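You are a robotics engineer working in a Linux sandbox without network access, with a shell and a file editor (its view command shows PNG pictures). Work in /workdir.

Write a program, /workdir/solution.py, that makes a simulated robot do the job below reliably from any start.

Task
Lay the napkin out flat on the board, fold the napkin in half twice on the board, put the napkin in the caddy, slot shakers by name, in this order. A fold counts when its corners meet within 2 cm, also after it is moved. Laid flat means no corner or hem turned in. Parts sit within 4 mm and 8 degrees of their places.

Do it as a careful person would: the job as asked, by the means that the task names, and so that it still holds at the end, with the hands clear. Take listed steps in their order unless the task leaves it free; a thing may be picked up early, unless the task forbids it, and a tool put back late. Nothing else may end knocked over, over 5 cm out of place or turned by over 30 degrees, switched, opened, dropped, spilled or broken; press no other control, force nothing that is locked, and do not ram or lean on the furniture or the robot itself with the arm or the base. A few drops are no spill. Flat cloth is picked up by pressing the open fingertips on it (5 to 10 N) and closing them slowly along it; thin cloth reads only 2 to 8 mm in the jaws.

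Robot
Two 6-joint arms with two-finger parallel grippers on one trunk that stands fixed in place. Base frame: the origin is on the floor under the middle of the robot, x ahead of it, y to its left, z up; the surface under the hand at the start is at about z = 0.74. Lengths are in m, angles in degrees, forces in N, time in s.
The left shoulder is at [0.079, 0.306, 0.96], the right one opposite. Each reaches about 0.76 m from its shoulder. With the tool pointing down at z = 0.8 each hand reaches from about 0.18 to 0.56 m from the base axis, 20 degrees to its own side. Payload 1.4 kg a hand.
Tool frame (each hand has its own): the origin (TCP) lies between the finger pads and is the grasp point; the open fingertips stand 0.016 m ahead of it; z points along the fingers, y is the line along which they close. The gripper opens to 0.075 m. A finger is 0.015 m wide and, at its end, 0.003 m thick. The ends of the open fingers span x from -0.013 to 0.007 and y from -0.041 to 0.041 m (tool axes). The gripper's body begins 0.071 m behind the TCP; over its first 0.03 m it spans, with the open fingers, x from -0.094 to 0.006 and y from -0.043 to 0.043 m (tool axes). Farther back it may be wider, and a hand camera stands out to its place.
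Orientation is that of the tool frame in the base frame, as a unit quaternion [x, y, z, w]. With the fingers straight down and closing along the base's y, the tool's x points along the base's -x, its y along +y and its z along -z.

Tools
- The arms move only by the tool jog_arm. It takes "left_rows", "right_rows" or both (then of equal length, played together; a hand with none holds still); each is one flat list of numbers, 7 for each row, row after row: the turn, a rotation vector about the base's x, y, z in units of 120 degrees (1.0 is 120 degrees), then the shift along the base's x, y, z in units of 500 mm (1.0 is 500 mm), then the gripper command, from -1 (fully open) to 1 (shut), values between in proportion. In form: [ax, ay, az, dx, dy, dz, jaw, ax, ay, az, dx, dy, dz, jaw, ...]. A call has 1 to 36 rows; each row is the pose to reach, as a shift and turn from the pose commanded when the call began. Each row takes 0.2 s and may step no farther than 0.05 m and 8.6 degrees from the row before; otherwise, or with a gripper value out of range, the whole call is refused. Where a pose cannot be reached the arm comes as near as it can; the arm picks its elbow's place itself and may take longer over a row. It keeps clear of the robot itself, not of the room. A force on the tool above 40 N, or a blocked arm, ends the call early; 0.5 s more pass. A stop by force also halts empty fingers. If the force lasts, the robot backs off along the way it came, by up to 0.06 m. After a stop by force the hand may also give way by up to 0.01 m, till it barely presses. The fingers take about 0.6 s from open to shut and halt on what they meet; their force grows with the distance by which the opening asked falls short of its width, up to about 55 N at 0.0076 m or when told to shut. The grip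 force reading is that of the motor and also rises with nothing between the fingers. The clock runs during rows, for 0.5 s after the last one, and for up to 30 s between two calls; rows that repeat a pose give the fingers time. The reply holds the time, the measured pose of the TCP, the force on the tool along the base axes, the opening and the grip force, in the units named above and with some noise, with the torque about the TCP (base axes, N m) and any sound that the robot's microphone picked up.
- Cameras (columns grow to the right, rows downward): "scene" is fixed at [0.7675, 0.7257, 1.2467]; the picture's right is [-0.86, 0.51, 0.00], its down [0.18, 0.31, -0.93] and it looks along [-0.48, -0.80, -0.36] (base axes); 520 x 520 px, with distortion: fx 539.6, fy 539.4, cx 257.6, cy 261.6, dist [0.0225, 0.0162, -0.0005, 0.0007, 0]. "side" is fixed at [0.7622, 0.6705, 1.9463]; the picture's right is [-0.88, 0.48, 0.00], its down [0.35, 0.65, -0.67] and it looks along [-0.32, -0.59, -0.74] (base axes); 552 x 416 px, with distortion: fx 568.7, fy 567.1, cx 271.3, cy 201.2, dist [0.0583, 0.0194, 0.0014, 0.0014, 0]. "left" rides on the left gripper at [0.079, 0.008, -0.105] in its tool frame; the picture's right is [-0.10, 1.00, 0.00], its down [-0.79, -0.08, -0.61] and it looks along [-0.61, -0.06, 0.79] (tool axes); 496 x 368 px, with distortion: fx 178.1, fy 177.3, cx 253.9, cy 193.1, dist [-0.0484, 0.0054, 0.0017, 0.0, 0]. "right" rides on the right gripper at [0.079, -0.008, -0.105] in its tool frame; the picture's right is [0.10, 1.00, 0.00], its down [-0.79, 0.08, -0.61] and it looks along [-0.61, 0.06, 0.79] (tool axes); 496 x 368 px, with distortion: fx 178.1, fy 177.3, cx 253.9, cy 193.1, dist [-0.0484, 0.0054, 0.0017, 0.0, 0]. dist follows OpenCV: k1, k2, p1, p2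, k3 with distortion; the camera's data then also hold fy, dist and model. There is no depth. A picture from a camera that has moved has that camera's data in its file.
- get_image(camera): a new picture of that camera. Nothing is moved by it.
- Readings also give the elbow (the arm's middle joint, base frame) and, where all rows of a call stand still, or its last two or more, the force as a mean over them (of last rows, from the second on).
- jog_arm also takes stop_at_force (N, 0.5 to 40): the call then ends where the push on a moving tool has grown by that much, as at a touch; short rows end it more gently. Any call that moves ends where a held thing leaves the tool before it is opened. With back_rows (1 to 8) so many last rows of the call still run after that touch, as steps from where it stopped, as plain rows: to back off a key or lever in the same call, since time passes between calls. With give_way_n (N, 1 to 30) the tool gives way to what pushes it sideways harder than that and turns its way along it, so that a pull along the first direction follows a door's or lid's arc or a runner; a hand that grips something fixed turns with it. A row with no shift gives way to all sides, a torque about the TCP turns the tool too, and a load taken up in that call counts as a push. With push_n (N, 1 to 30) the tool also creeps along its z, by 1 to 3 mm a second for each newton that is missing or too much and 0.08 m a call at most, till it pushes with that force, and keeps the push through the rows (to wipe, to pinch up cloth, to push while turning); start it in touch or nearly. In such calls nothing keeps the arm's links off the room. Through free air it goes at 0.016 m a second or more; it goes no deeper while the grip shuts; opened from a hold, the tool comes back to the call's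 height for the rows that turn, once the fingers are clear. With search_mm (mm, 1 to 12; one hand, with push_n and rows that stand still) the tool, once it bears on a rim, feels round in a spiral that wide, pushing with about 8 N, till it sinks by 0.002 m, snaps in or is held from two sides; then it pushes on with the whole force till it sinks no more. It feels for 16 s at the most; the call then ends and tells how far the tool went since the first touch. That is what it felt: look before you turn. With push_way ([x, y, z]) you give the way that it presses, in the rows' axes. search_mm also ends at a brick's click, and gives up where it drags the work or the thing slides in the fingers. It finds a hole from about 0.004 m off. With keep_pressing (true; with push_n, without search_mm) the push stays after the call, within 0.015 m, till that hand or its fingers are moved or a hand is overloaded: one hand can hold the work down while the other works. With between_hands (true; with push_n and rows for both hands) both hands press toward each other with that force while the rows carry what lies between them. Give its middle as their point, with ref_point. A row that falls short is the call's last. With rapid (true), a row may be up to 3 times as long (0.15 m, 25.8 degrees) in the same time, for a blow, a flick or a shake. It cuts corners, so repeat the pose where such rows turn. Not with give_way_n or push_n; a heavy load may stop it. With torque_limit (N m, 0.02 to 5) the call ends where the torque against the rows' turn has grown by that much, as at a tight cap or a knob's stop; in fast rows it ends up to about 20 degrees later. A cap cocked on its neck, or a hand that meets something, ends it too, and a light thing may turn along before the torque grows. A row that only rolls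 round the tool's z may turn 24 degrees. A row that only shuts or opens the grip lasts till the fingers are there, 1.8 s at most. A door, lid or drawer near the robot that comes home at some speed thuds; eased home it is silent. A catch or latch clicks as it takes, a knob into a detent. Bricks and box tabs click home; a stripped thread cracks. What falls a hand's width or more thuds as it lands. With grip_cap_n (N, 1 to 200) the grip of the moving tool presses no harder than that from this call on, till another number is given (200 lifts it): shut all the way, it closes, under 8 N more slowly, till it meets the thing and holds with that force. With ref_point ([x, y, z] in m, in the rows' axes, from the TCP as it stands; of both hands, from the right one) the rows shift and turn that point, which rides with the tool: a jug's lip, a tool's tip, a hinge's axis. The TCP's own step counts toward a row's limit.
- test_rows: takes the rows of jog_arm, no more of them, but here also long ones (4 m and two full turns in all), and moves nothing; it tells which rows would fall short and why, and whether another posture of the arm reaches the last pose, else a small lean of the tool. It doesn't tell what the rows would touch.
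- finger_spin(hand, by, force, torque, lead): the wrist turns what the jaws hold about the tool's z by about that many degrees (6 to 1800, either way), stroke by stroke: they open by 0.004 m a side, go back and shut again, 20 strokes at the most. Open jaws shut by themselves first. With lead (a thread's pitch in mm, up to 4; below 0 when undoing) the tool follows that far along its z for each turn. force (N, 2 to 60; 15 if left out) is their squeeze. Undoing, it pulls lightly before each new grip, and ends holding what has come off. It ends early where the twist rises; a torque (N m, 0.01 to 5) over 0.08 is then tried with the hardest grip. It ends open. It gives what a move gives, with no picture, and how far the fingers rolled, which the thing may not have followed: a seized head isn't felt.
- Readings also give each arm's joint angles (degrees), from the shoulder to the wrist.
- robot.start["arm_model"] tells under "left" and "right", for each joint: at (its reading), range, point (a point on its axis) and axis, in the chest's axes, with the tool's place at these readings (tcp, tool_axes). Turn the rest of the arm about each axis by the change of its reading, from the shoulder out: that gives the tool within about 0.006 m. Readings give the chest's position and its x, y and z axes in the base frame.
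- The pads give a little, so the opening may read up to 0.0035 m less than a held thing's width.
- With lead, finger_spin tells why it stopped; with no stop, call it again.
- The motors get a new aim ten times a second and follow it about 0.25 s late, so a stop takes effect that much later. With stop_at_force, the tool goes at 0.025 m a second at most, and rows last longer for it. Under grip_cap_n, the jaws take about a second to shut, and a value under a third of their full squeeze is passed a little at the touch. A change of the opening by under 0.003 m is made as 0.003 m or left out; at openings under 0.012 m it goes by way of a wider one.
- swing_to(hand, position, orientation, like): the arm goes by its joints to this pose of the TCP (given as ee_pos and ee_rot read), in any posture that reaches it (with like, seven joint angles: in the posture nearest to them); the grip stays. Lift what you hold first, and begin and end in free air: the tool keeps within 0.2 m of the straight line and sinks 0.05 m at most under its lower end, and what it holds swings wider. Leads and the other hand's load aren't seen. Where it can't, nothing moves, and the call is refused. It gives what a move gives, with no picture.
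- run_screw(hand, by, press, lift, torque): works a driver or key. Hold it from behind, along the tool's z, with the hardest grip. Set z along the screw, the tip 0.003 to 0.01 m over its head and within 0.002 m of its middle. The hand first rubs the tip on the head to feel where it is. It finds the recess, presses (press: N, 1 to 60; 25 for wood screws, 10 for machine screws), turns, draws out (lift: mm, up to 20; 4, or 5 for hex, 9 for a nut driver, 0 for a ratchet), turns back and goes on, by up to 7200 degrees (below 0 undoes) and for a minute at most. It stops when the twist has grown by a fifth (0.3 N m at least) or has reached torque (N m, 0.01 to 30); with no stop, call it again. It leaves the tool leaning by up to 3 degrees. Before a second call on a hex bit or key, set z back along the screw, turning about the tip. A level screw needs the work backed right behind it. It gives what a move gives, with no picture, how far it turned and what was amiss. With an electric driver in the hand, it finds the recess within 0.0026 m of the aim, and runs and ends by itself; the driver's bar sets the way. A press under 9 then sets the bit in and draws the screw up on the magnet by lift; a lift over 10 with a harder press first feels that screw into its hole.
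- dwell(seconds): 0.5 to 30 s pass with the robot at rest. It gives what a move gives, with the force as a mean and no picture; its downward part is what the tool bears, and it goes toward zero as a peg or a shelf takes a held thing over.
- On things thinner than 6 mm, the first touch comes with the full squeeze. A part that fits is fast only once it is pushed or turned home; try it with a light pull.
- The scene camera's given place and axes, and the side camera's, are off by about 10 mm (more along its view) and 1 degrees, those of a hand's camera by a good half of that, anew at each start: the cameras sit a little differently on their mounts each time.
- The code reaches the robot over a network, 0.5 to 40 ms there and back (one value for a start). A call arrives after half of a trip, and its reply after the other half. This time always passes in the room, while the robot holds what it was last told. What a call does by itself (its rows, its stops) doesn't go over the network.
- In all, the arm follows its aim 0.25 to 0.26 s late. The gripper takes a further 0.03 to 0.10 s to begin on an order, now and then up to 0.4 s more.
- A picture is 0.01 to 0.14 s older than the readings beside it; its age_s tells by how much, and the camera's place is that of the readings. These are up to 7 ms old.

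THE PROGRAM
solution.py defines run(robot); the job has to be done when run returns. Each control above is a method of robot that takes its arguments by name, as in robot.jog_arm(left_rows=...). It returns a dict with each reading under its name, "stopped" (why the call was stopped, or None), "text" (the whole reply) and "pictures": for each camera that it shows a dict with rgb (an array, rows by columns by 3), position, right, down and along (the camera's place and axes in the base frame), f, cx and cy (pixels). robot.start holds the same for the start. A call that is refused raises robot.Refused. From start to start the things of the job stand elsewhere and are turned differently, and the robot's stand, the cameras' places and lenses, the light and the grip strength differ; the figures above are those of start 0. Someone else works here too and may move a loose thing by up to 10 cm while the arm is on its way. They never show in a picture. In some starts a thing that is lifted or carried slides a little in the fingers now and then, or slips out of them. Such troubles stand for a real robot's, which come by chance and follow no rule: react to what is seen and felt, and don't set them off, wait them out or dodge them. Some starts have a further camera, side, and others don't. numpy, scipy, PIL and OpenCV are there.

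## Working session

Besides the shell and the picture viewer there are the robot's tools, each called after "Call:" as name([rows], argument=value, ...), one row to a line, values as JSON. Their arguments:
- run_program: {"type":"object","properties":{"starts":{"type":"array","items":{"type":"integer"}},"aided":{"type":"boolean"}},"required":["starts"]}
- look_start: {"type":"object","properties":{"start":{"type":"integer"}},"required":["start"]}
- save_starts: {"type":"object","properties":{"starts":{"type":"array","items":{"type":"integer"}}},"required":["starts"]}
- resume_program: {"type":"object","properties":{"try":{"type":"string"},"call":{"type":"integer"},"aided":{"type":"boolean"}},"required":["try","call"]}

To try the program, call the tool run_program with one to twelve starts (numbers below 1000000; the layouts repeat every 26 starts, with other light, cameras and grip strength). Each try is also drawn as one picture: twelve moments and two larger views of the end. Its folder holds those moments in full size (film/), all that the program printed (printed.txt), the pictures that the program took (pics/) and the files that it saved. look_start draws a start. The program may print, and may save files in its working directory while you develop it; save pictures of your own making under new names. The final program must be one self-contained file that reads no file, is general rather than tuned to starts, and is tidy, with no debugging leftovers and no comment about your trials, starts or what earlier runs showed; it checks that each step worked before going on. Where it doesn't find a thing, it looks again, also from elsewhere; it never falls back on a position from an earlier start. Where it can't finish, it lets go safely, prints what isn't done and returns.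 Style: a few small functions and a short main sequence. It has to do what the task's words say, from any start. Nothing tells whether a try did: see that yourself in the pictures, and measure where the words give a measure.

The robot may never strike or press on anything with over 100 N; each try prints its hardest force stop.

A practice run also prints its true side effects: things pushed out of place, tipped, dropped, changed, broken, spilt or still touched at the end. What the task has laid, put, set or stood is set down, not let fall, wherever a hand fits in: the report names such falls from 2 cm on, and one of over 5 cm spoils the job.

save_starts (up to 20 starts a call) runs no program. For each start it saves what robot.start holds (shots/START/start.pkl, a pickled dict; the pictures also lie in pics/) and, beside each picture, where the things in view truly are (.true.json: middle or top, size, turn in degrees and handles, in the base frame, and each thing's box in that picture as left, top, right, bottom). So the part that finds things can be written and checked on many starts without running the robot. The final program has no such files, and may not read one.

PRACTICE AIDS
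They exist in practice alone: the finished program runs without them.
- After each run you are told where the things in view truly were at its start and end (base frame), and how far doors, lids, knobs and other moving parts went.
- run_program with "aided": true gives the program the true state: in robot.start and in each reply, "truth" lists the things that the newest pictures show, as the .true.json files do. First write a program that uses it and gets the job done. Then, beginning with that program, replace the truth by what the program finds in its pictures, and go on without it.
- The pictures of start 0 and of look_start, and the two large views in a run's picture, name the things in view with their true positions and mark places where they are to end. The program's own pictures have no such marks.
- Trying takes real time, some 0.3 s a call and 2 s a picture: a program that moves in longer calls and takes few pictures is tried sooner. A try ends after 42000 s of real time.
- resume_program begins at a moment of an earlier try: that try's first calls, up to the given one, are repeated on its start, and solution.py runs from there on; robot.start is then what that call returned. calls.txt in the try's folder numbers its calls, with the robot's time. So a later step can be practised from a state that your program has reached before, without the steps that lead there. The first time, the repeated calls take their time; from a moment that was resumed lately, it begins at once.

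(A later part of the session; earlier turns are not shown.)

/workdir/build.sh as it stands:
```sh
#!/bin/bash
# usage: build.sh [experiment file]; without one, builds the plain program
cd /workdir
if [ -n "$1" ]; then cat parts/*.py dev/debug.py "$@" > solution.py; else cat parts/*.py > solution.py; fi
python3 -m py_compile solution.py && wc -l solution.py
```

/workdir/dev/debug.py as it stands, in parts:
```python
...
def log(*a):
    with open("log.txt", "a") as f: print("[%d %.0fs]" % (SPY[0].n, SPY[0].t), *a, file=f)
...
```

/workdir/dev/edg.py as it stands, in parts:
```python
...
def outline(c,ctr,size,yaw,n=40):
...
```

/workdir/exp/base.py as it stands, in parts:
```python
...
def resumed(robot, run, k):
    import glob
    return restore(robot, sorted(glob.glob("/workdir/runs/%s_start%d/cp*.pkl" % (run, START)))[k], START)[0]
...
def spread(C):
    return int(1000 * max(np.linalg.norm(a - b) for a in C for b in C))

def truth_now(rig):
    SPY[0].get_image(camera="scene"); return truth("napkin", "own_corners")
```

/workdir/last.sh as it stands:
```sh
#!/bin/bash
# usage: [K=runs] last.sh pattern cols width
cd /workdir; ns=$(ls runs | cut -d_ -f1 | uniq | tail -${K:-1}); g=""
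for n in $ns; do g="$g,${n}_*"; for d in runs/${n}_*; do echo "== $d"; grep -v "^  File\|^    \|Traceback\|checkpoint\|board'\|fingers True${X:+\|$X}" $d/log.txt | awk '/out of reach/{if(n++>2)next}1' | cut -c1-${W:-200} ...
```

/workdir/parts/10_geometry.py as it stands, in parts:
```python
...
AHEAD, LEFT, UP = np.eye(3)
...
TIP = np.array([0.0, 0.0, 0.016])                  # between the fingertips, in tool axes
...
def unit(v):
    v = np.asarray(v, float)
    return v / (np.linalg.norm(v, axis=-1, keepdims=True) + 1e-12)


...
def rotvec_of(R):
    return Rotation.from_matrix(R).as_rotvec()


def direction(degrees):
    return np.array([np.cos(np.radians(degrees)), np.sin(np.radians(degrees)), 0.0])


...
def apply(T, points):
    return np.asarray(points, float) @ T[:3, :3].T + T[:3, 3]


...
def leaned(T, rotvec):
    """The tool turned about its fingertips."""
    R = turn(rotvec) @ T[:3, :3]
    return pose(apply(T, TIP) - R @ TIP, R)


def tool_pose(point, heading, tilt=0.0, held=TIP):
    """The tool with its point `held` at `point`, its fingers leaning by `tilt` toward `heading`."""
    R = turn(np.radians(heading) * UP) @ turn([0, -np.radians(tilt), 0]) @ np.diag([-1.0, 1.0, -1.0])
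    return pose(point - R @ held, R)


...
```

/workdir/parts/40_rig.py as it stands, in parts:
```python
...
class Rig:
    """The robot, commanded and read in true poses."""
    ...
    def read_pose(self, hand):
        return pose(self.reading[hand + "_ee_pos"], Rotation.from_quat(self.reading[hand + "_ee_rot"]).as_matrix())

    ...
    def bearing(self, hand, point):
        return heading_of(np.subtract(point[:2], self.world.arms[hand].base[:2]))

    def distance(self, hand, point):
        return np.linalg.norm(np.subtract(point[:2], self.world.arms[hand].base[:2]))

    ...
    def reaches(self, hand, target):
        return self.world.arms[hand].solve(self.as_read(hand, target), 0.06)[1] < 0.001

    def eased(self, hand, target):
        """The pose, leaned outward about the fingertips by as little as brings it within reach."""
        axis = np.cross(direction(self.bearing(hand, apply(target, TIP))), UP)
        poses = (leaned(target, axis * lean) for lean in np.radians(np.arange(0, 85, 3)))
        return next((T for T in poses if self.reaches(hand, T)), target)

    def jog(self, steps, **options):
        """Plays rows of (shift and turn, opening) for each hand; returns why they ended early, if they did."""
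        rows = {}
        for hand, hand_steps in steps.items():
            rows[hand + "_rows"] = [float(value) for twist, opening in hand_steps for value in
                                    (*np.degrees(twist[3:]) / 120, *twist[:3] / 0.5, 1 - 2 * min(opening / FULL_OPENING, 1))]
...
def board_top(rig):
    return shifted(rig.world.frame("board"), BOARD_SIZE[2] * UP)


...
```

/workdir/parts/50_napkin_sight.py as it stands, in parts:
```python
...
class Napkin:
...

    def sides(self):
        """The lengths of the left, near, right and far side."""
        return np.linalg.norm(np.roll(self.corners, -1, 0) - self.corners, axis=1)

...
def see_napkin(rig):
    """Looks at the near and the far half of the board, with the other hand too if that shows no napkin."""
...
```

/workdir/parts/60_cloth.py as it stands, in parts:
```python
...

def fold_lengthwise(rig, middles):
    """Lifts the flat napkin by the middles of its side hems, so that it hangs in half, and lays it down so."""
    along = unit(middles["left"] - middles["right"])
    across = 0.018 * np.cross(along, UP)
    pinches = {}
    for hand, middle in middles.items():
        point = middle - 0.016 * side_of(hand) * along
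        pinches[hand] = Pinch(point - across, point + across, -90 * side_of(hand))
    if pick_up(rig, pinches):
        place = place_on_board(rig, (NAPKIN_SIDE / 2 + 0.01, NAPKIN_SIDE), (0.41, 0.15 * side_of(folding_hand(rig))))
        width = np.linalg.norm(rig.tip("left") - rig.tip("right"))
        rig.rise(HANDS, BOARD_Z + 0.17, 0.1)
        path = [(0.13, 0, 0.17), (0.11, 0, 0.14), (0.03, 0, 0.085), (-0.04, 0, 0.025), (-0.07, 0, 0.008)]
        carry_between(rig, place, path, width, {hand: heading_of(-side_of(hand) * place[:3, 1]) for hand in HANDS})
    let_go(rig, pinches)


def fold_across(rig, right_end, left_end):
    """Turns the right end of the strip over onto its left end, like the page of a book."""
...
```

```bash
cd /workdir && W=150 ./last.sh 's*' 11 175
```

```text
== runs/065_start11
[17 22s] @start z[15  1  1  1] open 0.44 err [ 3 23  7  3] A0.45 [261 156 256 189] b[ -3 -59   5   6]
[28 38s] @draw_c z[14  1  1  1] open 0.73 err [ 4 29  2  7] A0.73 [296 285 301 204] b[0 4 2 1]
[41 57s] @draw_c z[1 1 1 1] open 0.79 err [ 3 23  4  2] A0.79 [284 279 302 281] b[-1  7  3  6]
[52 77s] @draw_c z[1 1 1 1] open 0.91 err [ 3 28  3  4] A0.90 [306 283 299 309] b[0 0 3 6]
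[63 90s] @draw_c z[1 1 1 1] open 0.95 err [ 2 26  4  4] A0.94 [308 292 314 308] b[1 7 5 6]
[76 105s] @unroll z[1 1 1 1] open 0.78 err [3 2 3 3] A0.76 [245 230 314 307] b[ 1 -9  5  6]
[89 124s] @draw_c z[1 1 1 1] open 0.93 err [2 3 3 3] A0.90 [282 313 314 311] b[ 0 29  5  6]
[102 145s] @draw_c z[1 1 1 1] open 0.98 err [2 2 4 3] A0.96 [309 311 311 316] b[2 4 4 6]
[113 158s] @draw_c z[1 1 1 1] open 0.98 err [2 3 3 4] A0.96 [310 313 313 312] b[3 5 4 6]
== runs/065_start12
[17 23s] @start z[14  1  1  1] open 0.44 err [ 3 16 12  8] A0.44 [253 159 250 192] b[   0 -322   -2   -2]
[28 38s] @draw_c z[13  1  1  1] open 0.69 err [ 4 25  2  7] A0.68 [299 280 303 159] b[-4  7  4  0]
[38 55s] @draw_c z[2 1 1 1] open 0.86 err [3 3 3 1] A0.83 [301 293 269 292] b[0 5 2 8]
[49 68s] @draw_c z[2 1 1 1] open 0.96 err [2 3 2 0] A0.93 [306 309 313 296] b[1 5 5 5]
[60 86s] @draw_c z[2 1 1 1] open 0.96 err [3 4 2 2] A0.95 [310 304 311 314] b[1 5 5 5]
== runs/065_start14
[17 25s] @start z[14  1  1  1] open 0.44 err [ 3 20 12  6] A0.42 [253 156 261 191] b[ -4 -30   0   3]
[30 42s] @draw_c z[3 1 1 2] open 0.74 err [ 2 19 25  0] A0.72 [286 160 301 316] b[ -1 -25   1   5]
[41 56s] @draw_c z[4 1 1 2] open 0.85 err [ 3 24 33  0] A0.84 [300 245 305 300] b[-1  0  0  6]
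[54 72s] @draw_c z[3 1 1 1] open 0.93 err [ 2 24 38  0] A0.90 [307 255 316 311] b[-1 -4  0  6]
[67 88s] @draw_c z[3 1 1 1] open 0.95 err [ 3 23  7  0] A0.93 [311 272 305 319] b[ 2 -1  3  6]
[78 101s] @unroll z[2 1 1 1] open 0.79 err [ 2 23  2  1] A0.76 [310 193 306 318] b[ 2  5 -2  8]
[91 118s] @draw_c z[3 1 1 1] open 0.96 err [ 2 22  3  0] A0.94 [311 287 314 314] b[ 2 -1  4  7]
[103 132s] @draw_c z[3 1 1 1] open 0.96 err [ 3 23  2  0] A0.93 [307 285 313 311] b[2 1 2 6]
[116 147s] @draw_c z[3 1 1 1] open 0.96 err [ 2 17  3  0] A0.94 [307 286 314 316] b[1 0 3 7]
[127 160s] @draw_c z[3 1 1 1] open 0.96 err [ 2 17  2  0] A0.95 [312 286 313 318] b[3 2 2 6]
[140 176s] @unroll z[3 1 4 1] open 0.83 err [ 1 16  2  1] A0.80 [293 206 315 317] b[2 2 2 6]
[151 190s] @draw_c z[3 1 1 1] open 0.96 err [2 3 2 1] A0.93 [311 291 313 315] b[2 1 3 7]
[163 205s] @draw_c z[3 1 1 1] open 0.99 err [2 3 2 0] A0.96 [314 307 312 317] b[3 4 3 6]
[175 219s] @draw_c z[3 1 1 1] open 1.00 err [3 3 3 0] A0.96 [313 308 314 315] b[3 3 3 6]
== runs/065_start4
[17 23s] @start z[11  1  1  1] open 0.46 err [ 3 20  7  4] A0.44 [261 154 251 190] b[ -4   1 -12  -1]
[28 40s] @draw_c z[12  1  1  1] open 0.66 err [ 3 25  3  3] A0.64 [277 280 303 181] b[-7 11  4  4]
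[41 56s] @draw_c z[1 1 1 1] open 0.74 err [ 4 18  3  2] A0.72 [259 277 298 283] b[-4 15  2 12]
[54 72s] @draw_c z[1 1 1 1] open 0.89 err [ 3 22  3  0] A0.87 [298 282 298 314] b[2 7 2 8]
[55 74s] right hand out of reach, approached as far as the arm can row 8 (row 8: the arm would meet the robot's body; short by 0.029 m and 0.0 degrees
[60 79s] @draw_c z[1 1 1 1] open 0.89 err [ 3 22  3  0] A0.87 [299 281 298 314] b[2 6 2 8]
[73 94s] @unroll z[1 1 1 1] open 0.77 err [3 3 3 1] A0.74 [255 222 307 314] b[3 2 4 8]
[86 110s] @draw_c z[1 1 1 1] open 0.92 err [3 4 3 1] A0.89 [307 292 303 308] b[2 8 4 8]
[87 112s] right hand out of reach, approached as far as the arm can row 8 (row 8: the arm would meet the robot's body; short by 0.028 m and 0.0 degree
[92 117s] @draw_c z[1 1 1 1] open 0.92 err [3 4 3 1] A0.89 [308 292 302 309] b[1 8 3 8]
[103 131s] @unroll z[1 1 1 1] open 0.75 err [2 4 3 1] A0.73 [308 246 254 311] b[ 2 13 -9  9]
[112 143s] right hand out of reach, approached as far as the arm can row 1 (row 1: the arm would meet the robot's body; short by 0.014 m and 0.0 degre
[113 143s] right hand out of reach, approached as far as the arm can row 1 (row 1: the arm would meet the robot's body; short by 0.035 m and 0.0 degre
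[115 144s] right hand out of reach, approached as far as the arm can row 1 (row 1: the arm would meet the robot's body; short by 0.028 m and 0.0 degre
[116 145s] right hand out of reach, approached as far as the arm can row 1 (row 1: the arm would meet the robot's body; short by 0.036 m and 0.0 degre
[117 145s] @draw_c z[1 1 1 1] open 0.97 err [ 53 103 118 184] A0.24 [157 238 122 172] b[0 3 3 1]
[118 146s] right hand out of reach, approached as far as the arm can row 1 (row 1: the arm would meet the robot's body; short by 0.027 m and 0.0 degre
[119 147s] right hand out of reach, approached as far as the arm can row 1 (row 1: the arm would meet the robot's body; short by 0.034 m and 0.0 degre
[120 148s] right hand out of reach, approached as far as the arm can row 1 (row 1: the arm would meet the robot's body; short by 0.028 m and 0.0 degre
[121 148s] right hand out of reach, approached as far as the arm can row 1 (row 1: the arm would meet the robot's body; short by 0.034 m and 0.0 degre
[123 149s] right hand out of reach, approached as far as the arm can row 1 (row 1: the arm would meet the robot's body; short by 0.028 m and 0.0 degre
[124 150s] right hand out of reach, approached as far as the arm can row 1 (row 1: the arm would meet the robot's body; short by 0.038 m and 0.0 degre
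[125 150s] @draw_c z[1 1 1 1] open 0.97 err [ 62 102 116 182] A0.25 [151 238 126 164] b[5 2 3 0]
[126 151s] right hand out of reach, approached as far as the arm can row 1 (row 1: the arm would meet the robot's body; short by 0.027 m and 0.0 degre
[127 152s] right hand out of reach, approached as far as the arm can row 1 (row 1: the arm would meet the robot's body; short by 0.04 m and 0.0 degree
[128 153s] right hand out of reach, approached as far as the arm can row 1 (row 1: the arm would meet the robot's body; short by 0.028 m and 0.0 degre
[129 154s] right hand out of reach, approached as far as the arm can row 1 (row 1: the arm would meet the robot's body; short by 0.035 m and 0.0 degre
[131 154s] right hand out of reach, approached as far as the arm can row 1 (row 1: the arm would meet the robot's body; short by 0.028 m and 0.0 degre
[132 155s] right hand out of reach, approached as far as the arm can row 1 (row 1: the arm would meet the robot's body; short by 0.037 m and 0.0 degre
[133 155s] @draw_c z[1 1 1 1] open 0.97 err [ 61 102 116 182] A0.25 [152 239 127 162] b[7 3 3 0]
[134 156s] right hand out of reach, approached as far as the arm can row 1 (row 1: the arm would meet the robot's body; short by 0.027 m and 0.0 degre
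[135 157s] right hand out of reach, approached as far as the arm can row 1 (row 1: the arm would meet the robot's body; short by 0.037 m and 1.0 degre
[136 158s] right hand out of reach, approached as far as the arm can row 1 (row 1: the arm would meet the robot's body; short by 0.027 m and 0.0 degre
[137 159s] right hand out of reach, approached as far as the arm can row 1 (row 1: the arm would meet the robot's body; short by 0.036 m and 0.0 degre
[139 160s] right hand out of reach, approached as far as the arm can row 1 (row 1: the arm would meet the robot's body; short by 0.026 m and 0.0 degre
[140 160s] right hand out of reach, approached as far as the arm can row 1 (row 1: the arm would meet the robot's body; short by 0.037 m and 0.0 degre
[141 160s] @draw_c z[1 1 1 1] open 0.97 err [ 54 102 116 182] A0.25 [157 239 127 169] b[6 3 4 0]
[142 161s] right hand out of reach, approached as far as the arm can row 1 (row 1: the arm would meet the robot's body; short by 0.028 m and 0.0 degre
[143 162s] right hand out of reach, approached as far as the arm can row 1 (row 1: the arm would meet the robot's body; short by 0.04 m and 0.0 degree
[144 163s] right hand out of reach, approached as far as the arm can row 1 (row 1: the arm would meet the robot's body; short by 0.027 m and 0.0 degre
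[145 164s] right hand out of reach, approached as far as the arm can row 1 (row 1: the arm would meet the robot's body; short by 0.034 m and 0.0 degre
[147 165s] right hand out of reach, approached as far as the arm can row 1 (row 1: the arm would meet the robot's body; short by 0.028 m and 0.0 degre
[148 165s] right hand out of reach, approached as far as the arm can row 1 (row 1: the arm would meet the robot's body; short by 0.037 m and 0.0 degre
[149 165s] @unroll z[1 1 1 1] open 0.97 err [ 58 102 116 180] A0.26 [155 239 130 161] b[3 2 4 0]
[150 166s] right hand out of reach, approached as far as the arm can row 1 (row 1: the arm would meet the robot's body; short by 0.028 m and 0.0 degre
[151 167s] right hand out of reach, approached as far as the arm can row 1 (row 1: the arm would meet the robot's body; short by 0.035 m and 0.0 degre
[152 168s] right hand out of reach, approached as far as the arm can row 1 (row 1: the arm would meet the robot's body; short by 0.027 m and 0.0 degre
[153 169s] right hand out of reach, approached as far as the arm can row 1 (row 1: the arm would meet the robot's body; short by 0.034 m and 0.0 degre
[155 170s] right hand out of reach, approached as far as the arm can row 1 (row 1: the arm would meet the robot's body; short by 0.028 m and 0.0 degre
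[156 170s] right hand out of reach, approached as far as the arm can row 1 (row 1: the arm would meet the robot's body; short by 0.038 m and 0.0 degre
[157 170s] @draw_c z[1 1 1 1] open 0.97 err [ 56 102 116 181] A0.25 [156 239 127 169] b[7 2 5 0]
[158 171s] right hand out of reach, approached as far as the arm can row 1 (row 1: the arm would meet the robot's body; short by 0.028 m and 0.0 degre
[159 172s] right hand out of reach, approached as far as the arm can row 1 (row 1: the arm would meet the robot's body; short by 0.037 m and 0.0 degre
[160 173s] right hand out of reach, approached as far as the arm can row 1 (row 1: the arm would meet the robot's body; short by 0.028 m and 0.0 degre
[161 174s] right hand out of reach, approached as far as the arm can row 1 (row 1: the arm would meet the robot's body; short by 0.035 m and 0.0 degre
[163 175s] right hand out of reach, approached as far as the arm can row 1 (row 1: the arm would meet the robot's body; short by 0.027 m and 0.0 degre
[164 175s] right hand out of reach, approached as far as the arm can row 1 (row 1: the arm would meet the robot's body; short by 0.039 m and 0.0 degre
[165 175s] @draw_c z[1 1 1 1] open 0.97 err [ 54 101 114 180] A0.26 [158 240 132 168] b[6 2 4 0]
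[166 176s] right hand out of reach, approached as far as the arm can row 1 (row 1: the arm would meet the robot's body; short by 0.027 m and 0.0 degre
[167 177s] right hand out of reach, approached as far as the arm can row 1 (row 1: the arm would meet the robot's body; short by 0.039 m and 0.0 degre
[168 178s] right hand out of reach, approached as far as the arm can row 1 (row 1: the arm would meet the robot's body; short by 0.027 m and 0.0 degre
[169 179s] right hand out of reach, approached as far as the arm can row 1 (row 1: the arm would meet the robot's body; short by 0.033 m and 0.0 degre
[171 180s] right hand out of reach, approached as far as the arm can row 1 (row 1: the arm would meet the robot's body; short by 0.028 m and 0.0 degre
[172 180s] right hand out of reach, approached as far as the arm can row 1 (row 1: the arm would meet the robot's body; short by 0.039 m and 0.0 degre
[173 180s] @draw_c z[1 1 1 1] open 0.97 err [ 53 101 114 180] A0.26 [159 240 133 168] b[5 2 5 0]
[174 182s] right hand out of reach, approached as far as the arm can row 1 (row 1: the arm would meet the robot's body; short by 0.028 m and 0.0 degre
[175 182s] right hand out of reach, approached as far as the arm can row 1 (row 1: the arm would meet the robot's body; short by 0.038 m and 1.0 degre
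[176 183s] right hand out of reach, approached as far as the arm can row 1 (row 1: the arm would meet the robot's body; short by 0.027 m and 0.0 degre
[177 184s] right hand out of reach, approached as far as the arm can row 1 (row 1: the arm would meet the robot's body; short by 0.033 m and 0.0 degre
[179 185s] right hand out of reach, approached as far as the arm can row 1 (row 1: the arm would meet the robot's body; short by 0.028 m and 0.0 degre
[180 185s] right hand out of reach, approached as far as the arm can row 1 (row 1: the arm would meet the robot's body; short by 0.038 m and 0.0 degre
[181 185s] @draw_c z[1 1 1 1] open 0.97 err [ 51 101 114 181] A0.26 [161 240 129 170] b[4 2 5 0]
[182 186s] right hand out of reach, approached as far as the arm can row 1 (row 1: the arm would meet the robot's body; short by 0.027 m and 0.0 degre
[183 187s] right hand out of reach, approached as far as the arm can row 1 (row 1: the arm would meet the robot's body; short by 0.04 m and 0.0 degree
[184 188s] right hand out of reach, approached as far as the arm can row 1 (row 1: the arm would meet the robot's body; short by 0.028 m and 0.0 degre
[185 189s] right hand out of reach, approached as far as the arm can row 1 (row 1: the arm would meet the robot's body; short by 0.032 m and 0.0 degre
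[187 190s] right hand out of reach, approached as far as the arm can row 1 (row 1: the arm would meet the robot's body; short by 0.028 m and 0.0 degre
[188 190s] right hand out of reach, approached as far as the arm can row 1 (row 1: the arm would meet the robot's body; short by 0.039 m and 0.0 degre
[189 190s] @unroll z[1 1 1 1] open 0.97 err [ 53 101 114 180] A0.26 [160 241 134 167] b[5 2 3 0]
[190 192s] right hand out of reach, approached as far as the arm can row 1 (row 1: the arm would meet the robot's body; short by 0.028 m and 0.0 degre
[191 192s] right hand out of reach, approached as far as the arm can row 1 (row 1: the arm would meet the robot's body; short by 0.036 m and 0.0 degre
[192 193s] right hand out of reach, approached as far as the arm can row 1 (row 1: the arm would meet the robot's body; short by 0.029 m and 0.0 degre
[193 194s] right hand out of reach, approached as far as the arm can row 1 (row 1: the arm would meet the robot's body; short by 0.036 m and 0.0 degre
[195 195s] right hand out of reach, approached as far as the arm can row 1 (row 1: the arm would meet the robot's body; short by 0.027 m and 0.0 degre
[196 195s] right hand out of reach, approached as far as the arm can row 1 (row 1: the arm would meet the robot's body; short by 0.037 m and 0.0 degre
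[197 195s] @draw_c z[1 1 1 1] open 0.97 err [ 53 101 114 180] A0.26 [160 241 133 167] b[4 2 4 0]
[198 196s] right hand out of reach, approached as far as the arm can row 1 (row 1: the arm would meet the robot's body; short by 0.028 m and 0.0 degre
[199 197s] right hand out of reach, approached as far as the arm can row 1 (row 1: the arm would meet the robot's body; short by 0.038 m and 0.0 degre
[200 198s] right hand out of reach, approached as far as the arm can row 1 (row 1: the arm would meet the robot's body; short by 0.028 m and 0.0 degre
< truncated lines 122-236 >
...out of reach, approached as far as the arm can row 1 (row 1: the arm would meet the robot's body; short by 0.038 m and 0.0 degre
[333 281s] @draw_c z[1 1 1 1] open 0.97 err [ 50 100 112 177] A0.27 [164 243 134 172] b[4 1 3 0]
[334 282s] right hand out of reach, approached as far as the arm can row 1 (row 1: the arm would meet the robot's body; short by 0.028 m and 0.0 degre
[335 283s] right hand out of reach, approached as far as the arm can row 1 (row 1: the arm would meet the robot's body; short by 0.038 m and 1.0 degre
[336 283s] right hand out of reach, approached as far as the arm can row 1 (row 1: the arm would meet the robot's body; short by 0.028 m and 0.0 degre
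[337 284s] right hand out of reach, approached as far as the arm can row 1 (row 1: the arm would meet the robot's body; short by 0.034 m and 0.0 degre
[339 285s] right hand out of reach, approached as far as the arm can row 1 (row 1: the arm would meet the robot's body; short by 0.028 m and 0.0 degre
[340 286s] right hand out of reach, approached as far as the arm can row 1 (row 1: the arm would meet the robot's body; short by 0.039 m and 0.0 degre
[341 286s] @draw_c z[1 1 1 1] open 0.97 err [ 50 100 112 178] A0.27 [163 243 135 171] b[ 4  1  4 -1]
[342 287s] right hand out of reach, approached as far as the arm can row 1 (row 1: the arm would meet the robot's body; short by 0.027 m and 0.0 degre
[343 288s] right hand out of reach, approached as far as the arm can row 1 (row 1: the arm would meet the robot's body; short by 0.04 m and 0.0 degree
[344 288s] right hand out of reach, approached as far as the arm can row 1 (row 1: the arm would meet the robot's body; short by 0.028 m and 0.0 degre
[345 289s] right hand out of reach, approached as far as the arm can row 1 (row 1: the arm would meet the robot's body; short by 0.033 m and 0.0 degre
[347 290s] right hand out of reach, approached as far as the arm can row 1 (row 1: the arm would meet the robot's body; short by 0.028 m and 0.0 degre
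[348 291s] right hand out of reach, approached as far as the arm can row 1 (row 1: the arm would meet the robot's body; short by 0.038 m and 0.0 degre
[349 291s] @unroll z[1 1 1 1] open 0.97 err [ 53 101 112 177] A0.27 [160 243 134 171] b[7 2 5 0]
[350 292s] right hand out of reach, approached as far as the arm can row 1 (row 1: the arm would meet the robot's body; short by 0.028 m and 0.0 degre
[351 293s] right hand out of reach, approached as far as the arm can row 1 (row 1: the arm would meet the robot's body; short by 0.034 m and 0.0 degre
[352 294s] right hand out of reach, approached as far as the arm can row 1 (row 1: the arm would meet the robot's body; short by 0.027 m and 0.0 degre
[353 294s] right hand out of reach, approached as far as the arm can row 1 (row 1: the arm would meet the robot's body; short by 0.035 m and 0.0 degre
[355 295s] right hand out of reach, approached as far as the arm can row 1 (row 1: the arm would meet the robot's body; short by 0.027 m and 0.0 degre
[356 296s] right hand out of reach, approached as far as the arm can row 1 (row 1: the arm would meet the robot's body; short by 0.038 m and 0.0 degre
[357 296s] @draw_c z[1 1 1 1] open 0.97 err [ 50 101 112 177] A0.27 [163 243 135 171] b[ 4  3  4 -1]
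[358 297s] right hand out of reach, approached as far as the arm can row 1 (row 1: the arm would meet the robot's body; short by 0.028 m and 0.0 degre
[359 298s] right hand out of reach, approached as far as the arm can row 1 (row 1: the arm would meet the robot's body; short by 0.037 m and 0.0 degre
[360 299s] right hand out of reach, approached as far as the arm can row 1 (row 1: the arm would meet the robot's body; short by 0.027 m and 0.0 degre
[361 299s] right hand out of reach, approached as far as the arm can row 1 (row 1: the arm would meet the robot's body; short by 0.035 m and 0.0 degre
[363 300s] right hand out of reach, approached as far as the arm can row 1 (row 1: the arm would meet the robot's body; short by 0.028 m and 0.0 degre
[364 301s] right hand out of reach, approached as far as the arm can row 1 (row 1: the arm would meet the robot's body; short by 0.037 m and 0.0 degre
[365 301s] @draw_c z[1 1 1 1] open 0.97 err [ 53 100 112 179] A0.27 [160 243 135 169] b[7 2 5 0]
[366 302s] right hand out of reach, approached as far as the arm can row 1 (row 1: the arm would meet the robot's body; short by 0.027 m and 0.0 degre
[367 303s] right hand out of reach, approached as far as the arm can row 1 (row 1: the arm would meet the robot's body; short by 0.04 m and 0.0 degree
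[368 304s] right hand out of reach, approached as far as the arm can row 1 (row 1: the arm would meet the robot's body; short by 0.028 m and 0.0 degre
[369 304s] right hand out of reach, approached as far as the arm can row 1 (row 1: the arm would meet the robot's body; short by 0.034 m and 0.0 degre
[371 305s] right hand out of reach, approached as far as the arm can row 1 (row 1: the arm would meet the robot's body; short by 0.026 m and 0.0 degre
[372 306s] right hand out of reach, approached as far as the arm can row 1 (row 1: the arm would meet the robot's body; short by 0.039 m and 0.0 degre
[373 306s] @draw_c z[1 1 1 1] open 0.97 err [ 50 101 112 177] A0.27 [163 243 135 171] b[4 2 5 0]
[374 307s] right hand out of reach, approached as far as the arm can row 1 (row 1: the arm would meet the robot's body; short by 0.027 m and 0.0 degre
[375 308s] right hand out of reach, approached as far as the arm can row 1 (row 1: the arm would meet the robot's body; short by 0.039 m and 1.0 degre
[376 309s] right hand out of reach, approached as far as the arm can row 1 (row 1: the arm would meet the robot's body; short by 0.027 m and 0.0 degre
[377 310s] right hand out of reach, approached as far as the arm can row 1 (row 1: the arm would meet the robot's body; short by 0.035 m and 0.0 degre
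[379 310s] right hand out of reach, approached as far as the arm can row 1 (row 1: the arm would meet the robot's body; short by 0.027 m and 0.0 degre
[380 311s] right hand out of reach, approached as far as the arm can row 1 (row 1: the arm would meet the robot's body; short by 0.037 m and 0.0 degre
[381 311s] @draw_c z[1 1 1 1] open 0.97 err [ 45  99 110 177] A0.27 [170 243 136 172] b[0 2 4 0]
[382 312s] right hand out of reach, approached as far as the arm can row 1 (row 1: the arm would meet the robot's body; short by 0.028 m and 0.0 degre
[383 313s] right hand out of reach, approached as far as the arm can row 1 (row 1: the arm would meet the robot's body; short by 0.037 m and 0.0 degre
[384 314s] right hand out of reach, approached as far as the arm can row 1 (row 1: the arm would meet the robot's body; short by 0.028 m and 0.0 degre
[385 314s] right hand out of reach, approached as far as the arm can row 1 (row 1: the arm would meet the robot's body; short by 0.034 m and 0.0 degre
[387 315s] right hand out of reach, approached as far as the arm can row 1 (row 1: the arm would meet the robot's body; short by 0.027 m and 0.0 degre
[388 316s] right hand out of reach, approached as far as the arm can row 1 (row 1: the arm would meet the robot's body; short by 0.038 m and 0.0 degre
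[389 316s] @unroll z[1 1 1 1] open 0.97 err [ 50  98 110 180] A0.27 [166 242 134 171] b[5 2 4 1]
[390 317s] right hand out of reach, approached as far as the arm can row 1 (row 1: the arm would meet the robot's body; short by 0.027 m and 0.0 degre
[391 318s] right hand out of reach, approached as far as the arm can row 1 (row 1: the arm would meet the robot's body; short by 0.033 m and 0.0 degre
[392 319s] right hand out of reach, approached as far as the arm can row 1 (row 1: the arm would meet the robot's body; short by 0.028 m and 0.0 degre
[393 320s] right hand out of reach, approached as far as the arm can row 1 (row 1: the arm would meet the robot's body; short by 0.035 m and 0.0 degre
[395 320s] right hand out of reach, approached as far as the arm can row 1 (row 1: the arm would meet the robot's body; short by 0.027 m and 0.0 degre
[396 321s] right hand out of reach, approached as far as the arm can row 1 (row 1: the arm would meet the robot's body; short by 0.037 m and 0.0 degre
[397 321s] @draw_c z[1 1 1 1] open 0.97 err [ 50  98 110 180] A0.27 [166 242 134 171] b[5 2 5 1]
[398 322s] right hand out of reach, approached as far as the arm can row 1 (row 1: the arm would meet the robot's body; short by 0.028 m and 0.0 degre
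[399 323s] right hand out of reach, approached as far as the arm can row 1 (row 1: the arm would meet the robot's body; short by 0.036 m and 0.0 degre
[400 324s] right hand out of reach, approached as far as the arm can row 1 (row 1: the arm would meet the robot's body; short by 0.027 m and 0.0 degre
[401 325s] right hand out of reach, approached as far as the arm can row 1 (row 1: the arm would meet the robot's body; short by 0.036 m and 0.0 degre
[403 326s] right hand out of reach, approached as far as the arm can row 1 (row 1: the arm would meet the robot's body; short by 0.026 m and 0.0 degre
[404 326s] right hand out of reach, approached as far as the arm can row 1 (row 1: the arm would meet the robot's body; short by 0.038 m and 0.0 degre
[405 326s] @draw_c z[1 1 1 1] open 0.97 err [ 45  99 110 180] A0.27 [170 242 134 173] b[1 2 5 1]
[406 327s] right hand out of reach, approached as far as the arm can row 1 (row 1: the arm would meet the robot's body; short by 0.029 m and 0.0 degre
[407 328s] right hand out of reach, approached as far as the arm can row 1 (row 1: the arm would meet the robot's body; short by 0.04 m and 0.0 degree
[408 329s] right hand out of reach, approached as far as the arm can row 1 (row 1: the arm would meet the robot's body; short by 0.026 m and 0.0 degre
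[409 330s] right hand out of reach, approached as far as the arm can row 1 (row 1: the arm would meet the robot's body; short by 0.034 m and 0.0 degre
[411 331s] right hand out of reach, approached as far as the arm can row 1 (row 1: the arm would meet the robot's body; short by 0.027 m and 0.0 degre
[412 331s] right hand out of reach, approached as far as the arm can row 1 (row 1: the arm would meet the robot's body; short by 0.037 m and 0.0 degre
[413 331s] @draw_c z[1 1 1 1] open 0.97 err [ 50  99 109 180] A0.27 [165 243 135 172] b[5 2 3 0]
[414 332s] right hand out of reach, approached as far as the arm can row 1 (row 1: the arm would meet the robot's body; short by 0.029 m and 0.0 degre
[415 333s] right hand out of reach, approached as far as the arm can row 1 (row 1: the arm would meet the robot's body; short by 0.039 m and 1.0 degre
[416 334s] right hand out of reach, approached as far as the arm can row 1 (row 1: the arm would meet the robot's body; short by 0.028 m and 0.0 degre
[417 335s] right hand out of reach, approached as far as the arm can row 1 (row 1: the arm would meet the robot's body; short by 0.033 m and 0.0 degre
[419 336s] right hand out of reach, approached as far as the arm can row 1 (row 1: the arm would meet the robot's body; short by 0.028 m and 0.0 degre
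[420 336s] right hand out of reach, approached as far as the arm can row 1 (row 1: the arm would meet the robot's body; short by 0.038 m and 0.0 degre
[421 336s] @draw_c z[1 1 1 1] open 0.97 err [ 45  99 110 180] A0.27 [170 242 133 173] b[1 2 4 1]
[422 338s] right hand out of reach, approached as far as the arm can row 1 (row 1: the arm would meet the robot's body; short by 0.028 m and 0.0 degre
[423 338s] right hand out of reach, approached as far as the arm can row 1 (row 1: the arm would meet the robot's body; short by 0.039 m and 0.0 degre
[424 339s] right hand out of reach, approached as far as the arm can row 1 (row 1: the arm would meet the robot's body; short by 0.027 m and 0.0 degre
[425 340s] right hand out of reach, approached as far as the arm can row 1 (row 1: the arm would meet the robot's body; short by 0.034 m and 0.0 degre
[427 341s] right hand out of reach, approached as far as the arm can row 1 (row 1: the arm would meet the robot's body; short by 0.027 m and 0.0 degre
[428 341s] right hand out of reach, approached as far as the arm can row 1 (row 1: the arm would meet the robot's body; short by 0.038 m and 0.0 degre
[429 341s] @unroll z[1 1 1 1] open 0.97 err [ 50  98 109 179] A0.27 [165 243 135 172] b[5 2 4 0]
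<run_path>.Unfinished: the napkin does not lie flat

== runs/065_start5
[17 27s] @start z[13  1  1  1] open 0.43 err [ 4 10  4  5] A0.40 [270 122 251 189] b[-2  5 22  3]
[30 44s] @draw_c z[2 1 1 1] open 0.72 err [ 3 26 18  2] A0.70 [288 167 282 317] b[ 0 -9  5  7]
[41 58s] @draw_c z[1 1 1 1] open 0.90 err [ 3 40  3  1] A0.87 [299 259 290 310] b[  0  -1 -30   7]
[51 72s] @draw_c z[1 1 1 1] open 0.90 err [ 3 38  4  1] A0.88 [297 269 302 306] b[0 2 0 7]
[64 87s] @draw_c z[1 1 1 1] open 0.93 err [ 4 38  1  2] A0.91 [310 268 304 316] b[3 2 1 6]
[76 101s] @unroll z[1 1 1 1] open 0.78 err [ 4 39  3  2] A0.75 [309 195 274 317] b[ 3  5 -5  7]
[87 116s] @draw_c z[1 1 1 1] open 0.95 err [ 3 30  3  1] A0.92 [311 276 303 314] b[3 1 3 6]
[98 130s] @draw_c z[1 1 1 1] open 0.93 err [ 4 31  2  2] A0.91 [297 277 310 311] b[3 0 3 7]
[109 144s] @draw_c z[1 1 1 1] open 0.96 err [ 2 17  3  2] A0.94 [303 284 311 317] b[2 0 2 7]
[120 157s] @draw_c z[1 1 1 1] open 0.96 err [ 2 19  2  1] A0.94 [308 285 311 317] b[3 0 3 6]
[132 172s] @unroll z[1 1 2 1] open 0.80 err [ 3 45  3  2] A0.78 [262 206 311 317] b[2 3 4 6]
[143 186s] @draw_c z[1 1 1 1] open 0.97 err [3 7 2 2] A0.94 [305 302 305 315] b[2 6 1 6]
[156 202s] @draw_c z[1 1 1 1] open 0.98 err [2 3 2 2] A0.95 [314 309 309 305] b[2 3 2 5]
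[167 215s] @draw_c z[1 1 1 1] open 0.99 err [4 4 3 1] A0.96 [311 310 311 313] b[2 3 2 6]
[180 230s] @draw_c z[1 1 1 1] open 0.99 err [2 3 2 1] A0.96 [311 305 313 318] b[2 3 2 5]
== runs/065_start9
[17 24s] @start z[12 31  1  1] open 0.40 err [34 17  3  8] A0.41 [268 159 258 145] b[ 44 -67  11   0]
[30 44s] @draw_c z[ 1 38  1  1] open 0.70 err [31 36 18  0] A0.69 [271 184 300 267] b[-19  21   4   7]
[42 60s] @draw_c z[1 1 4 1] open 0.94 err [ 2 33  3  3] A0.91 [300 275 312 308] b[ 0 -3  4  8]
[54 74s] @draw_c z[ 1  1  1 -4] open 0.93 err [ 3 26 11  0] A0.91 [305 276 310 309] b[ 0  4 10  8]
[67 89s] @draw_c z[1 1 1 1] open 0.95 err [ 2 26  9  1] A0.93 [310 275 313 319] b[ 2  4 11  8]
[80 104s] @unroll z[1 1 1 1] open 0.80 err [ 2 26  3  0] A0.78 [310 197 294 318] b[ 3  4 -2  7]
[91 119s] @draw_c z[1 1 1 1] open 0.97 err [ 2 27  3  0] A0.95 [309 285 313 316] b[3 0 3 8]
[104 133s] @draw_c z[1 1 1 1] open 0.96 err [ 2 26  4  0] A0.94 [309 286 311 314] b[3 0 2 8]
[115 153s] @draw_c z[1 1 1 1] open 0.97 err [ 2 10  3  1] A0.95 [310 287 308 318] b[2 6 1 7]
[126 166s] @unroll z[1 1 1 1] open 0.84 err [2 8 2 0] A0.81 [301 195 314 319] b[  3 -26   3   7]
[137 181s] @draw_c z[1 1 1 1] open 0.96 err [2 5 2 1] A0.94 [310 296 313 316] b[3 4 2 8]
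[150 195s] @draw_c z[1 1 1 1] open 0.98 err [2 4 2 1] A0.96 [314 304 312 316] b[3 3 2 7]
[163 213s] @draw_c z[1 1 1 1] open 0.99 err [2 4 2 0] A0.97 [313 309 316 314] b[2 2 3 7]
```

View /workdir/tmp/m.png

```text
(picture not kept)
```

```bash
cd /workdir && cat > exp/f3.py <<'E'
def experiment(robot):
    rig = Rig(robot)
    for y in (-0.37, -0.3, -0.2, -0.05):
        for tilt in (0, -12, -24):
            out = []
            for z in (0.765, 0.80, 0.84, 0.88):
                lo = None
                for x in (0.17, 0.185, 0.2, 0.215, 0.23, 0.245, 0.26):
                    T = tool_pose(np.array([x, y, z]), 0, tilt); A = rig.read_pose("right")
                    t = robot.r.test_rows(right_rows=[*np.degrees(rotvec_of(T[:3, :3] @ A[:3, :3].T)) / 120, *(T - A)[:3, 3] / 0.5, 1.0])["text"]
                    if "would meet" not in t and "short" not in t: lo = x; break
                out.append(lo)
            log(y, tilt, out, [rig.reaches("right", tool_pose(np.array([0.205, y, z]), 0, tilt)) for z in (0.765, 0.88)])
    log(t)
E
./build.sh exp/base.py exp/f3.py
python3 - <<'E'
p='/workdir/last.sh'; s=open(p).read()
s=s.replace('| cut -c1-${W:-200}','| awk \'/out of reach/{if(n++>2)next}1\' | cut -c1-${W:-200} | tail -${N:-40}')
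open(p,'w').write(s)
E
```

```text
1037 solution.py
```

Call:
run_program(starts=[4], aided=true)

```text
start 4: the program ran to its end; ended at 2 s after 74 calls; force stops 0; side effects: none; picture: runs/066_start4/film.png
truly, at the start (base frame, m): napkin middle [0.365, -0.224, 0.775], its own corners [[0.517, -0.252, 0.773], [0.435, -0.076, 0.763], [0.254, -0.25, 0.763], [0.312, -0.376, 0.763]], 46% lying open; board top [0.344, -0.21, 0.762], turned -91.0 degrees; caddy top [0.303, -0.57, 0.746], turned -90.0 degrees; cheese shaker middle [0.442, 0.068, 0.788], turned 44.0 degrees; chili shaker middle [0.285, 0.179, 0.788], turned 83.0 degrees; basil shaker middle [0.425, 0.147, 0.788], turned -63.0 degrees; garlic shaker middle [0.279, 0.035, 0.788], turned -126.0 degrees; fennel shaker middle [0.365, 0.092, 0.788], turned -17.0 degrees; board middle [0.344, -0.21, 0.751], turned -91.0 degrees; shaker stand middle [0.334, 0.11, 0.753], turned -90.0 degrees; caddy middle [0.339, -0.57, 0.755], turned -90.0 degrees
truly, at the end (base frame, m): napkin middle [0.365, -0.224, 0.775], its own corners [[0.517, -0.252, 0.773], [0.435, -0.076, 0.763], [0.254, -0.25, 0.763], [0.312, -0.376, 0.763]], 46% lying open; board top [0.344, -0.21, 0.762], turned -91.0 degrees; caddy top [0.303, -0.57, 0.746], turned -90.0 degrees; cheese shaker middle [0.442, 0.068, 0.788], turned 44.0 degrees; chili shaker middle [0.285, 0.179, 0.788], turned 83.0 degrees; basil shaker middle [0.425, 0.147, 0.788], turned -63.0 degrees; garlic shaker middle [0.279, 0.035, 0.788], turned -126.0 degrees; fennel shaker middle [0.365, 0.092, 0.788], turned -17.0 degrees; board middle [0.344, -0.21, 0.751], turned -91.0 degrees; shaker stand middle [0.334, 0.11, 0.753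], turned -90.0 degrees; caddy middle [0.339, -0.57, 0.755], turned -90.0 degrees
```

```bash
cd /workdir && ./last.sh
```

```text
== runs/066_start4
[0 0s] -0.37 0 [0.185, 0.185, 0.17, 0.17] [np.True_, np.True_]
[0 0s] -0.37 -12 [0.17, 0.17, 0.17, 0.17] [np.True_, np.True_]
[0 0s] -0.37 -24 [0.17, 0.17, 0.17, 0.17] [np.True_, np.True_]
[0 0s] -0.3 0 [0.215, 0.23, 0.23, 0.215] [np.True_, np.True_]
[0 0s] -0.3 -12 [0.2, 0.2, 0.2, 0.185] [np.True_, np.True_]
[0 0s] -0.3 -24 [0.17, 0.17, 0.17, 0.17] [np.True_, np.True_]
[0 0s] -0.2 0 [0.185, 0.17, 0.17, 0.17] [np.True_, np.True_]
[0 0s] -0.2 -12 [0.17, 0.17, 0.17, 0.17] [np.True_, np.True_]
[0 0s] -0.2 -24 [0.17, 0.17, 0.17, 0.17] [np.True_, np.True_]
[0 0s] -0.05 0 [0.185, 0.185, 0.17, 0.17] [np.True_, np.True_]
[0 0s] -0.05 -12 [0.17, 0.17, 0.17, 0.17] [np.True_, np.True_]
[0 0s] -0.05 -24 [0.17, 0.17, 0.17, 0.17] [np.True_, np.True_]
[0 0s] every row is in reach
```

```bash
cd /workdir && python3 - <<'E'
def cut(s,a,b,new=''):
    i=s.index(a); j=s.index(b,i); return s[:i]+new+s[j:]
p='parts/40_rig.py'; s=open(p).read()
s=cut(s,'    def eased','    def jog','''    def eased(self, hand, target):
        """The pose, leaned about the fingertips by as little as brings it within reach and clear of the arm's base."""
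        tip = apply(target, TIP)
        outward = direction(self.bearing(hand, tip))
        axis, crowding = np.cross(outward, UP), min((0.21 - self.distance(hand, tip)) / 0.05, 1)
        if crowding > 0:
            return leaned(target, -axis * max(np.radians(24) * crowding + np.arcsin(target[:3, 2] @ outward), 0))
        poses = (leaned(target, axis * lean) for lean in np.radians(np.arange(0, 85, 3)))
        return next((T for T in poses if self.reaches(hand, T)), target)

''')
open(p,'w').write(s)
p='parts/50_napkin_sight.py'; s=open(p).read()
s=s.replace('''    def sides(self):''','''    def side_middle(self, k):
        middle = (self.corners[k] + self.corners[(k + 1) % 4]) / 2
        return self.outline[np.linalg.norm(self.outline - middle, axis=1).argmin()]

    def sides(self):''')
open(p,'w').write(s)
p='parts/60_cloth.py'; s=open(p).read()
s=s.replace("def fold_lengthwise(rig, middles):","def fold_lengthwise(rig, napkin):").replace('''    along = unit(middles["left"]''','''    middles = {"left": napkin.side_middle(0), "right": napkin.side_middle(2)}
    along = unit(middles["left"]''')
open(p,'w').write(s)
E
cat >> exp/base.py <<'E'
def pairs(rig, tag):
    """corners relative to the board, in the order far-left, near-left, near-right, far-right of the flat napkin"""
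    C = truth_now(rig)[[1, 2, 3, 0]]; D = ((C - board_top(rig)[:3, 3]) * 1000).round().astype(int)
    log("#" + tag, D.tolist(), "L", (D[0] - D[1]).tolist(), "R", (D[3] - D[2]).tolist(), "spread", spread(C)); return C
E
cat > exp/f4.py <<'E'
def experiment(robot):
    rig = resumed(robot, "065", -1)
    n = see_napkin(rig); C = pairs(rig, "flat")
    log("mid err", ((n.side_middle(0) - (C[0] + C[1]) / 2) * 1000).round(), ((n.side_middle(2) - (C[2] + C[3]) / 2) * 1000).round())
    fold_lengthwise(rig, n); n = see_napkin(rig); pairs(rig, "strip")
    fold_across(rig, n.side_middle(2), n.side_middle(0)); see_napkin(rig); pairs(rig, "square")
E
./build.sh exp/base.py exp/wrap.py exp/f4.py
```

```text
1074 solution.py
```

Call:
resume_program(try="065_start12", call=60, aided=true)

```text
start 12: the program ran to its end; ended at 146 s after 41 calls; force stops 0; side effects: none; picture: runs/067_start12/film.png
truly, at the start (base frame, m): napkin middle [0.54, -0.223, 0.775], its own corners [[0.684, -0.269, 0.776], [0.621, -0.086, 0.763], [0.422, -0.236, 0.763], [0.463, -0.364, 0.763]], 44% lying open; board top [0.509, -0.205, 0.762], turned -90.0 degrees; caddy top [0.453, -0.57, 0.746], turned -90.0 degrees; cheese shaker middle [0.634, 0.085, 0.788], turned 60.0 degrees; chili shaker middle [0.331, 0.137, 0.778], turned -65.0 degrees; basil shaker middle [0.643, 0.159, 0.788], turned -4.0 degrees; garlic shaker middle [0.459, 0.07, 0.788], turned 27.0 degrees; fennel shaker middle [0.48, 0.173, 0.788], turned 136.0 degrees; board middle [0.509, -0.205, 0.751], turned -90.0 degrees; shaker stand middle [0.537, 0.142, 0.753], turned -86.0 degrees
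truly, at the end (base frame, m): napkin middle [0.513, -0.115, 0.768], its own corners [[0.563, -0.154, 0.773], [0.662, -0.028, 0.763], [0.354, -0.027, 0.763], [0.508, -0.202, 0.763]], 50% lying open; board top [0.509, -0.205, 0.762], turned -90.0 degrees; caddy top [0.453, -0.57, 0.746], turned -90.0 degrees; cheese shaker middle [0.634, 0.085, 0.788], turned 60.0 degrees; chili shaker middle [0.331, 0.137, 0.778], turned -65.0 degrees; basil shaker middle [0.643, 0.159, 0.788], turned -4.0 degrees; garlic shaker middle [0.459, 0.07, 0.788], turned 27.0 degrees; fennel shaker middle [0.48, 0.173, 0.788], turned 136.0 degrees; board middle [0.509, -0.205, 0.751], turned -90.0 degrees; shaker stand middle [0.537, 0.142, 0.753], turned -86.0 degrees; caddy middle [0.489, -0.57, 0.755], turned -90.0 degrees
```

Call:
resume_program(try="065_start11", call=113, aided=true)

```text
start 11: the program ran to its end; ended at 227 s after 39 calls; force stops 0; side effects: none; picture: runs/068_start11/film.png
truly, at the start (base frame, m): napkin middle [0.53, -0.154, 0.775], its own corners [[0.679, -0.209, 0.777], [0.632, -0.024, 0.763], [0.412, -0.16, 0.763], [0.441, -0.286, 0.763]], 44% lying open; board top [0.504, -0.099, 0.762], turned -93.0 degrees; caddy top [0.453, -0.47, 0.746], turned -90.0 degrees; cheese shaker middle [0.649, 0.159, 0.778], turned -107.0 degrees; chili shaker middle [0.396, 0.263, 0.788], turned -92.0 degrees; basil shaker middle [0.622, 0.279, 0.778], turned 14.0 degrees; garlic shaker middle [0.418, 0.155, 0.788], turned 117.0 degrees; fennel shaker middle [0.547, 0.232, 0.788], turned -118.0 degrees; board middle [0.504, -0.099, 0.751], turned -93.0 degrees; shaker stand middle [0.462, 0.216, 0.753], turned -88.0 degrees; caddy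 middle [0.489, -0.47, 0.755], turned -90.0 degrees
truly, at the end (base frame, m): napkin middle [0.421, -0.045, 0.768], its own corners [[0.5, -0.017, 0.776], [0.487, 0.029, 0.763], [0.513, 0.02, 0.764], [0.446, -0.034, 0.765]], 27% lying open; board top [0.504, -0.099, 0.762], turned -93.0 degrees; caddy top [0.453, -0.47, 0.746], turned -90.0 degrees; cheese shaker middle [0.649, 0.159, 0.778], turned -107.0 degrees; chili shaker middle [0.396, 0.263, 0.788], turned -92.0 degrees; basil shaker middle [0.622, 0.279, 0.778], turned 14.0 degrees; garlic shaker middle [0.418, 0.155, 0.788], turned 117.0 degrees; fennel shaker middle [0.547, 0.232, 0.788], turned -118.0 degrees; board middle [0.504, -0.099, 0.751], turned -93.0 degrees; shaker stand middle [0.462, 0.216, 0.753], turned -88.0 degrees; caddy middle [0.489, -0.47, 0.755], turned -90.0 degrees
```

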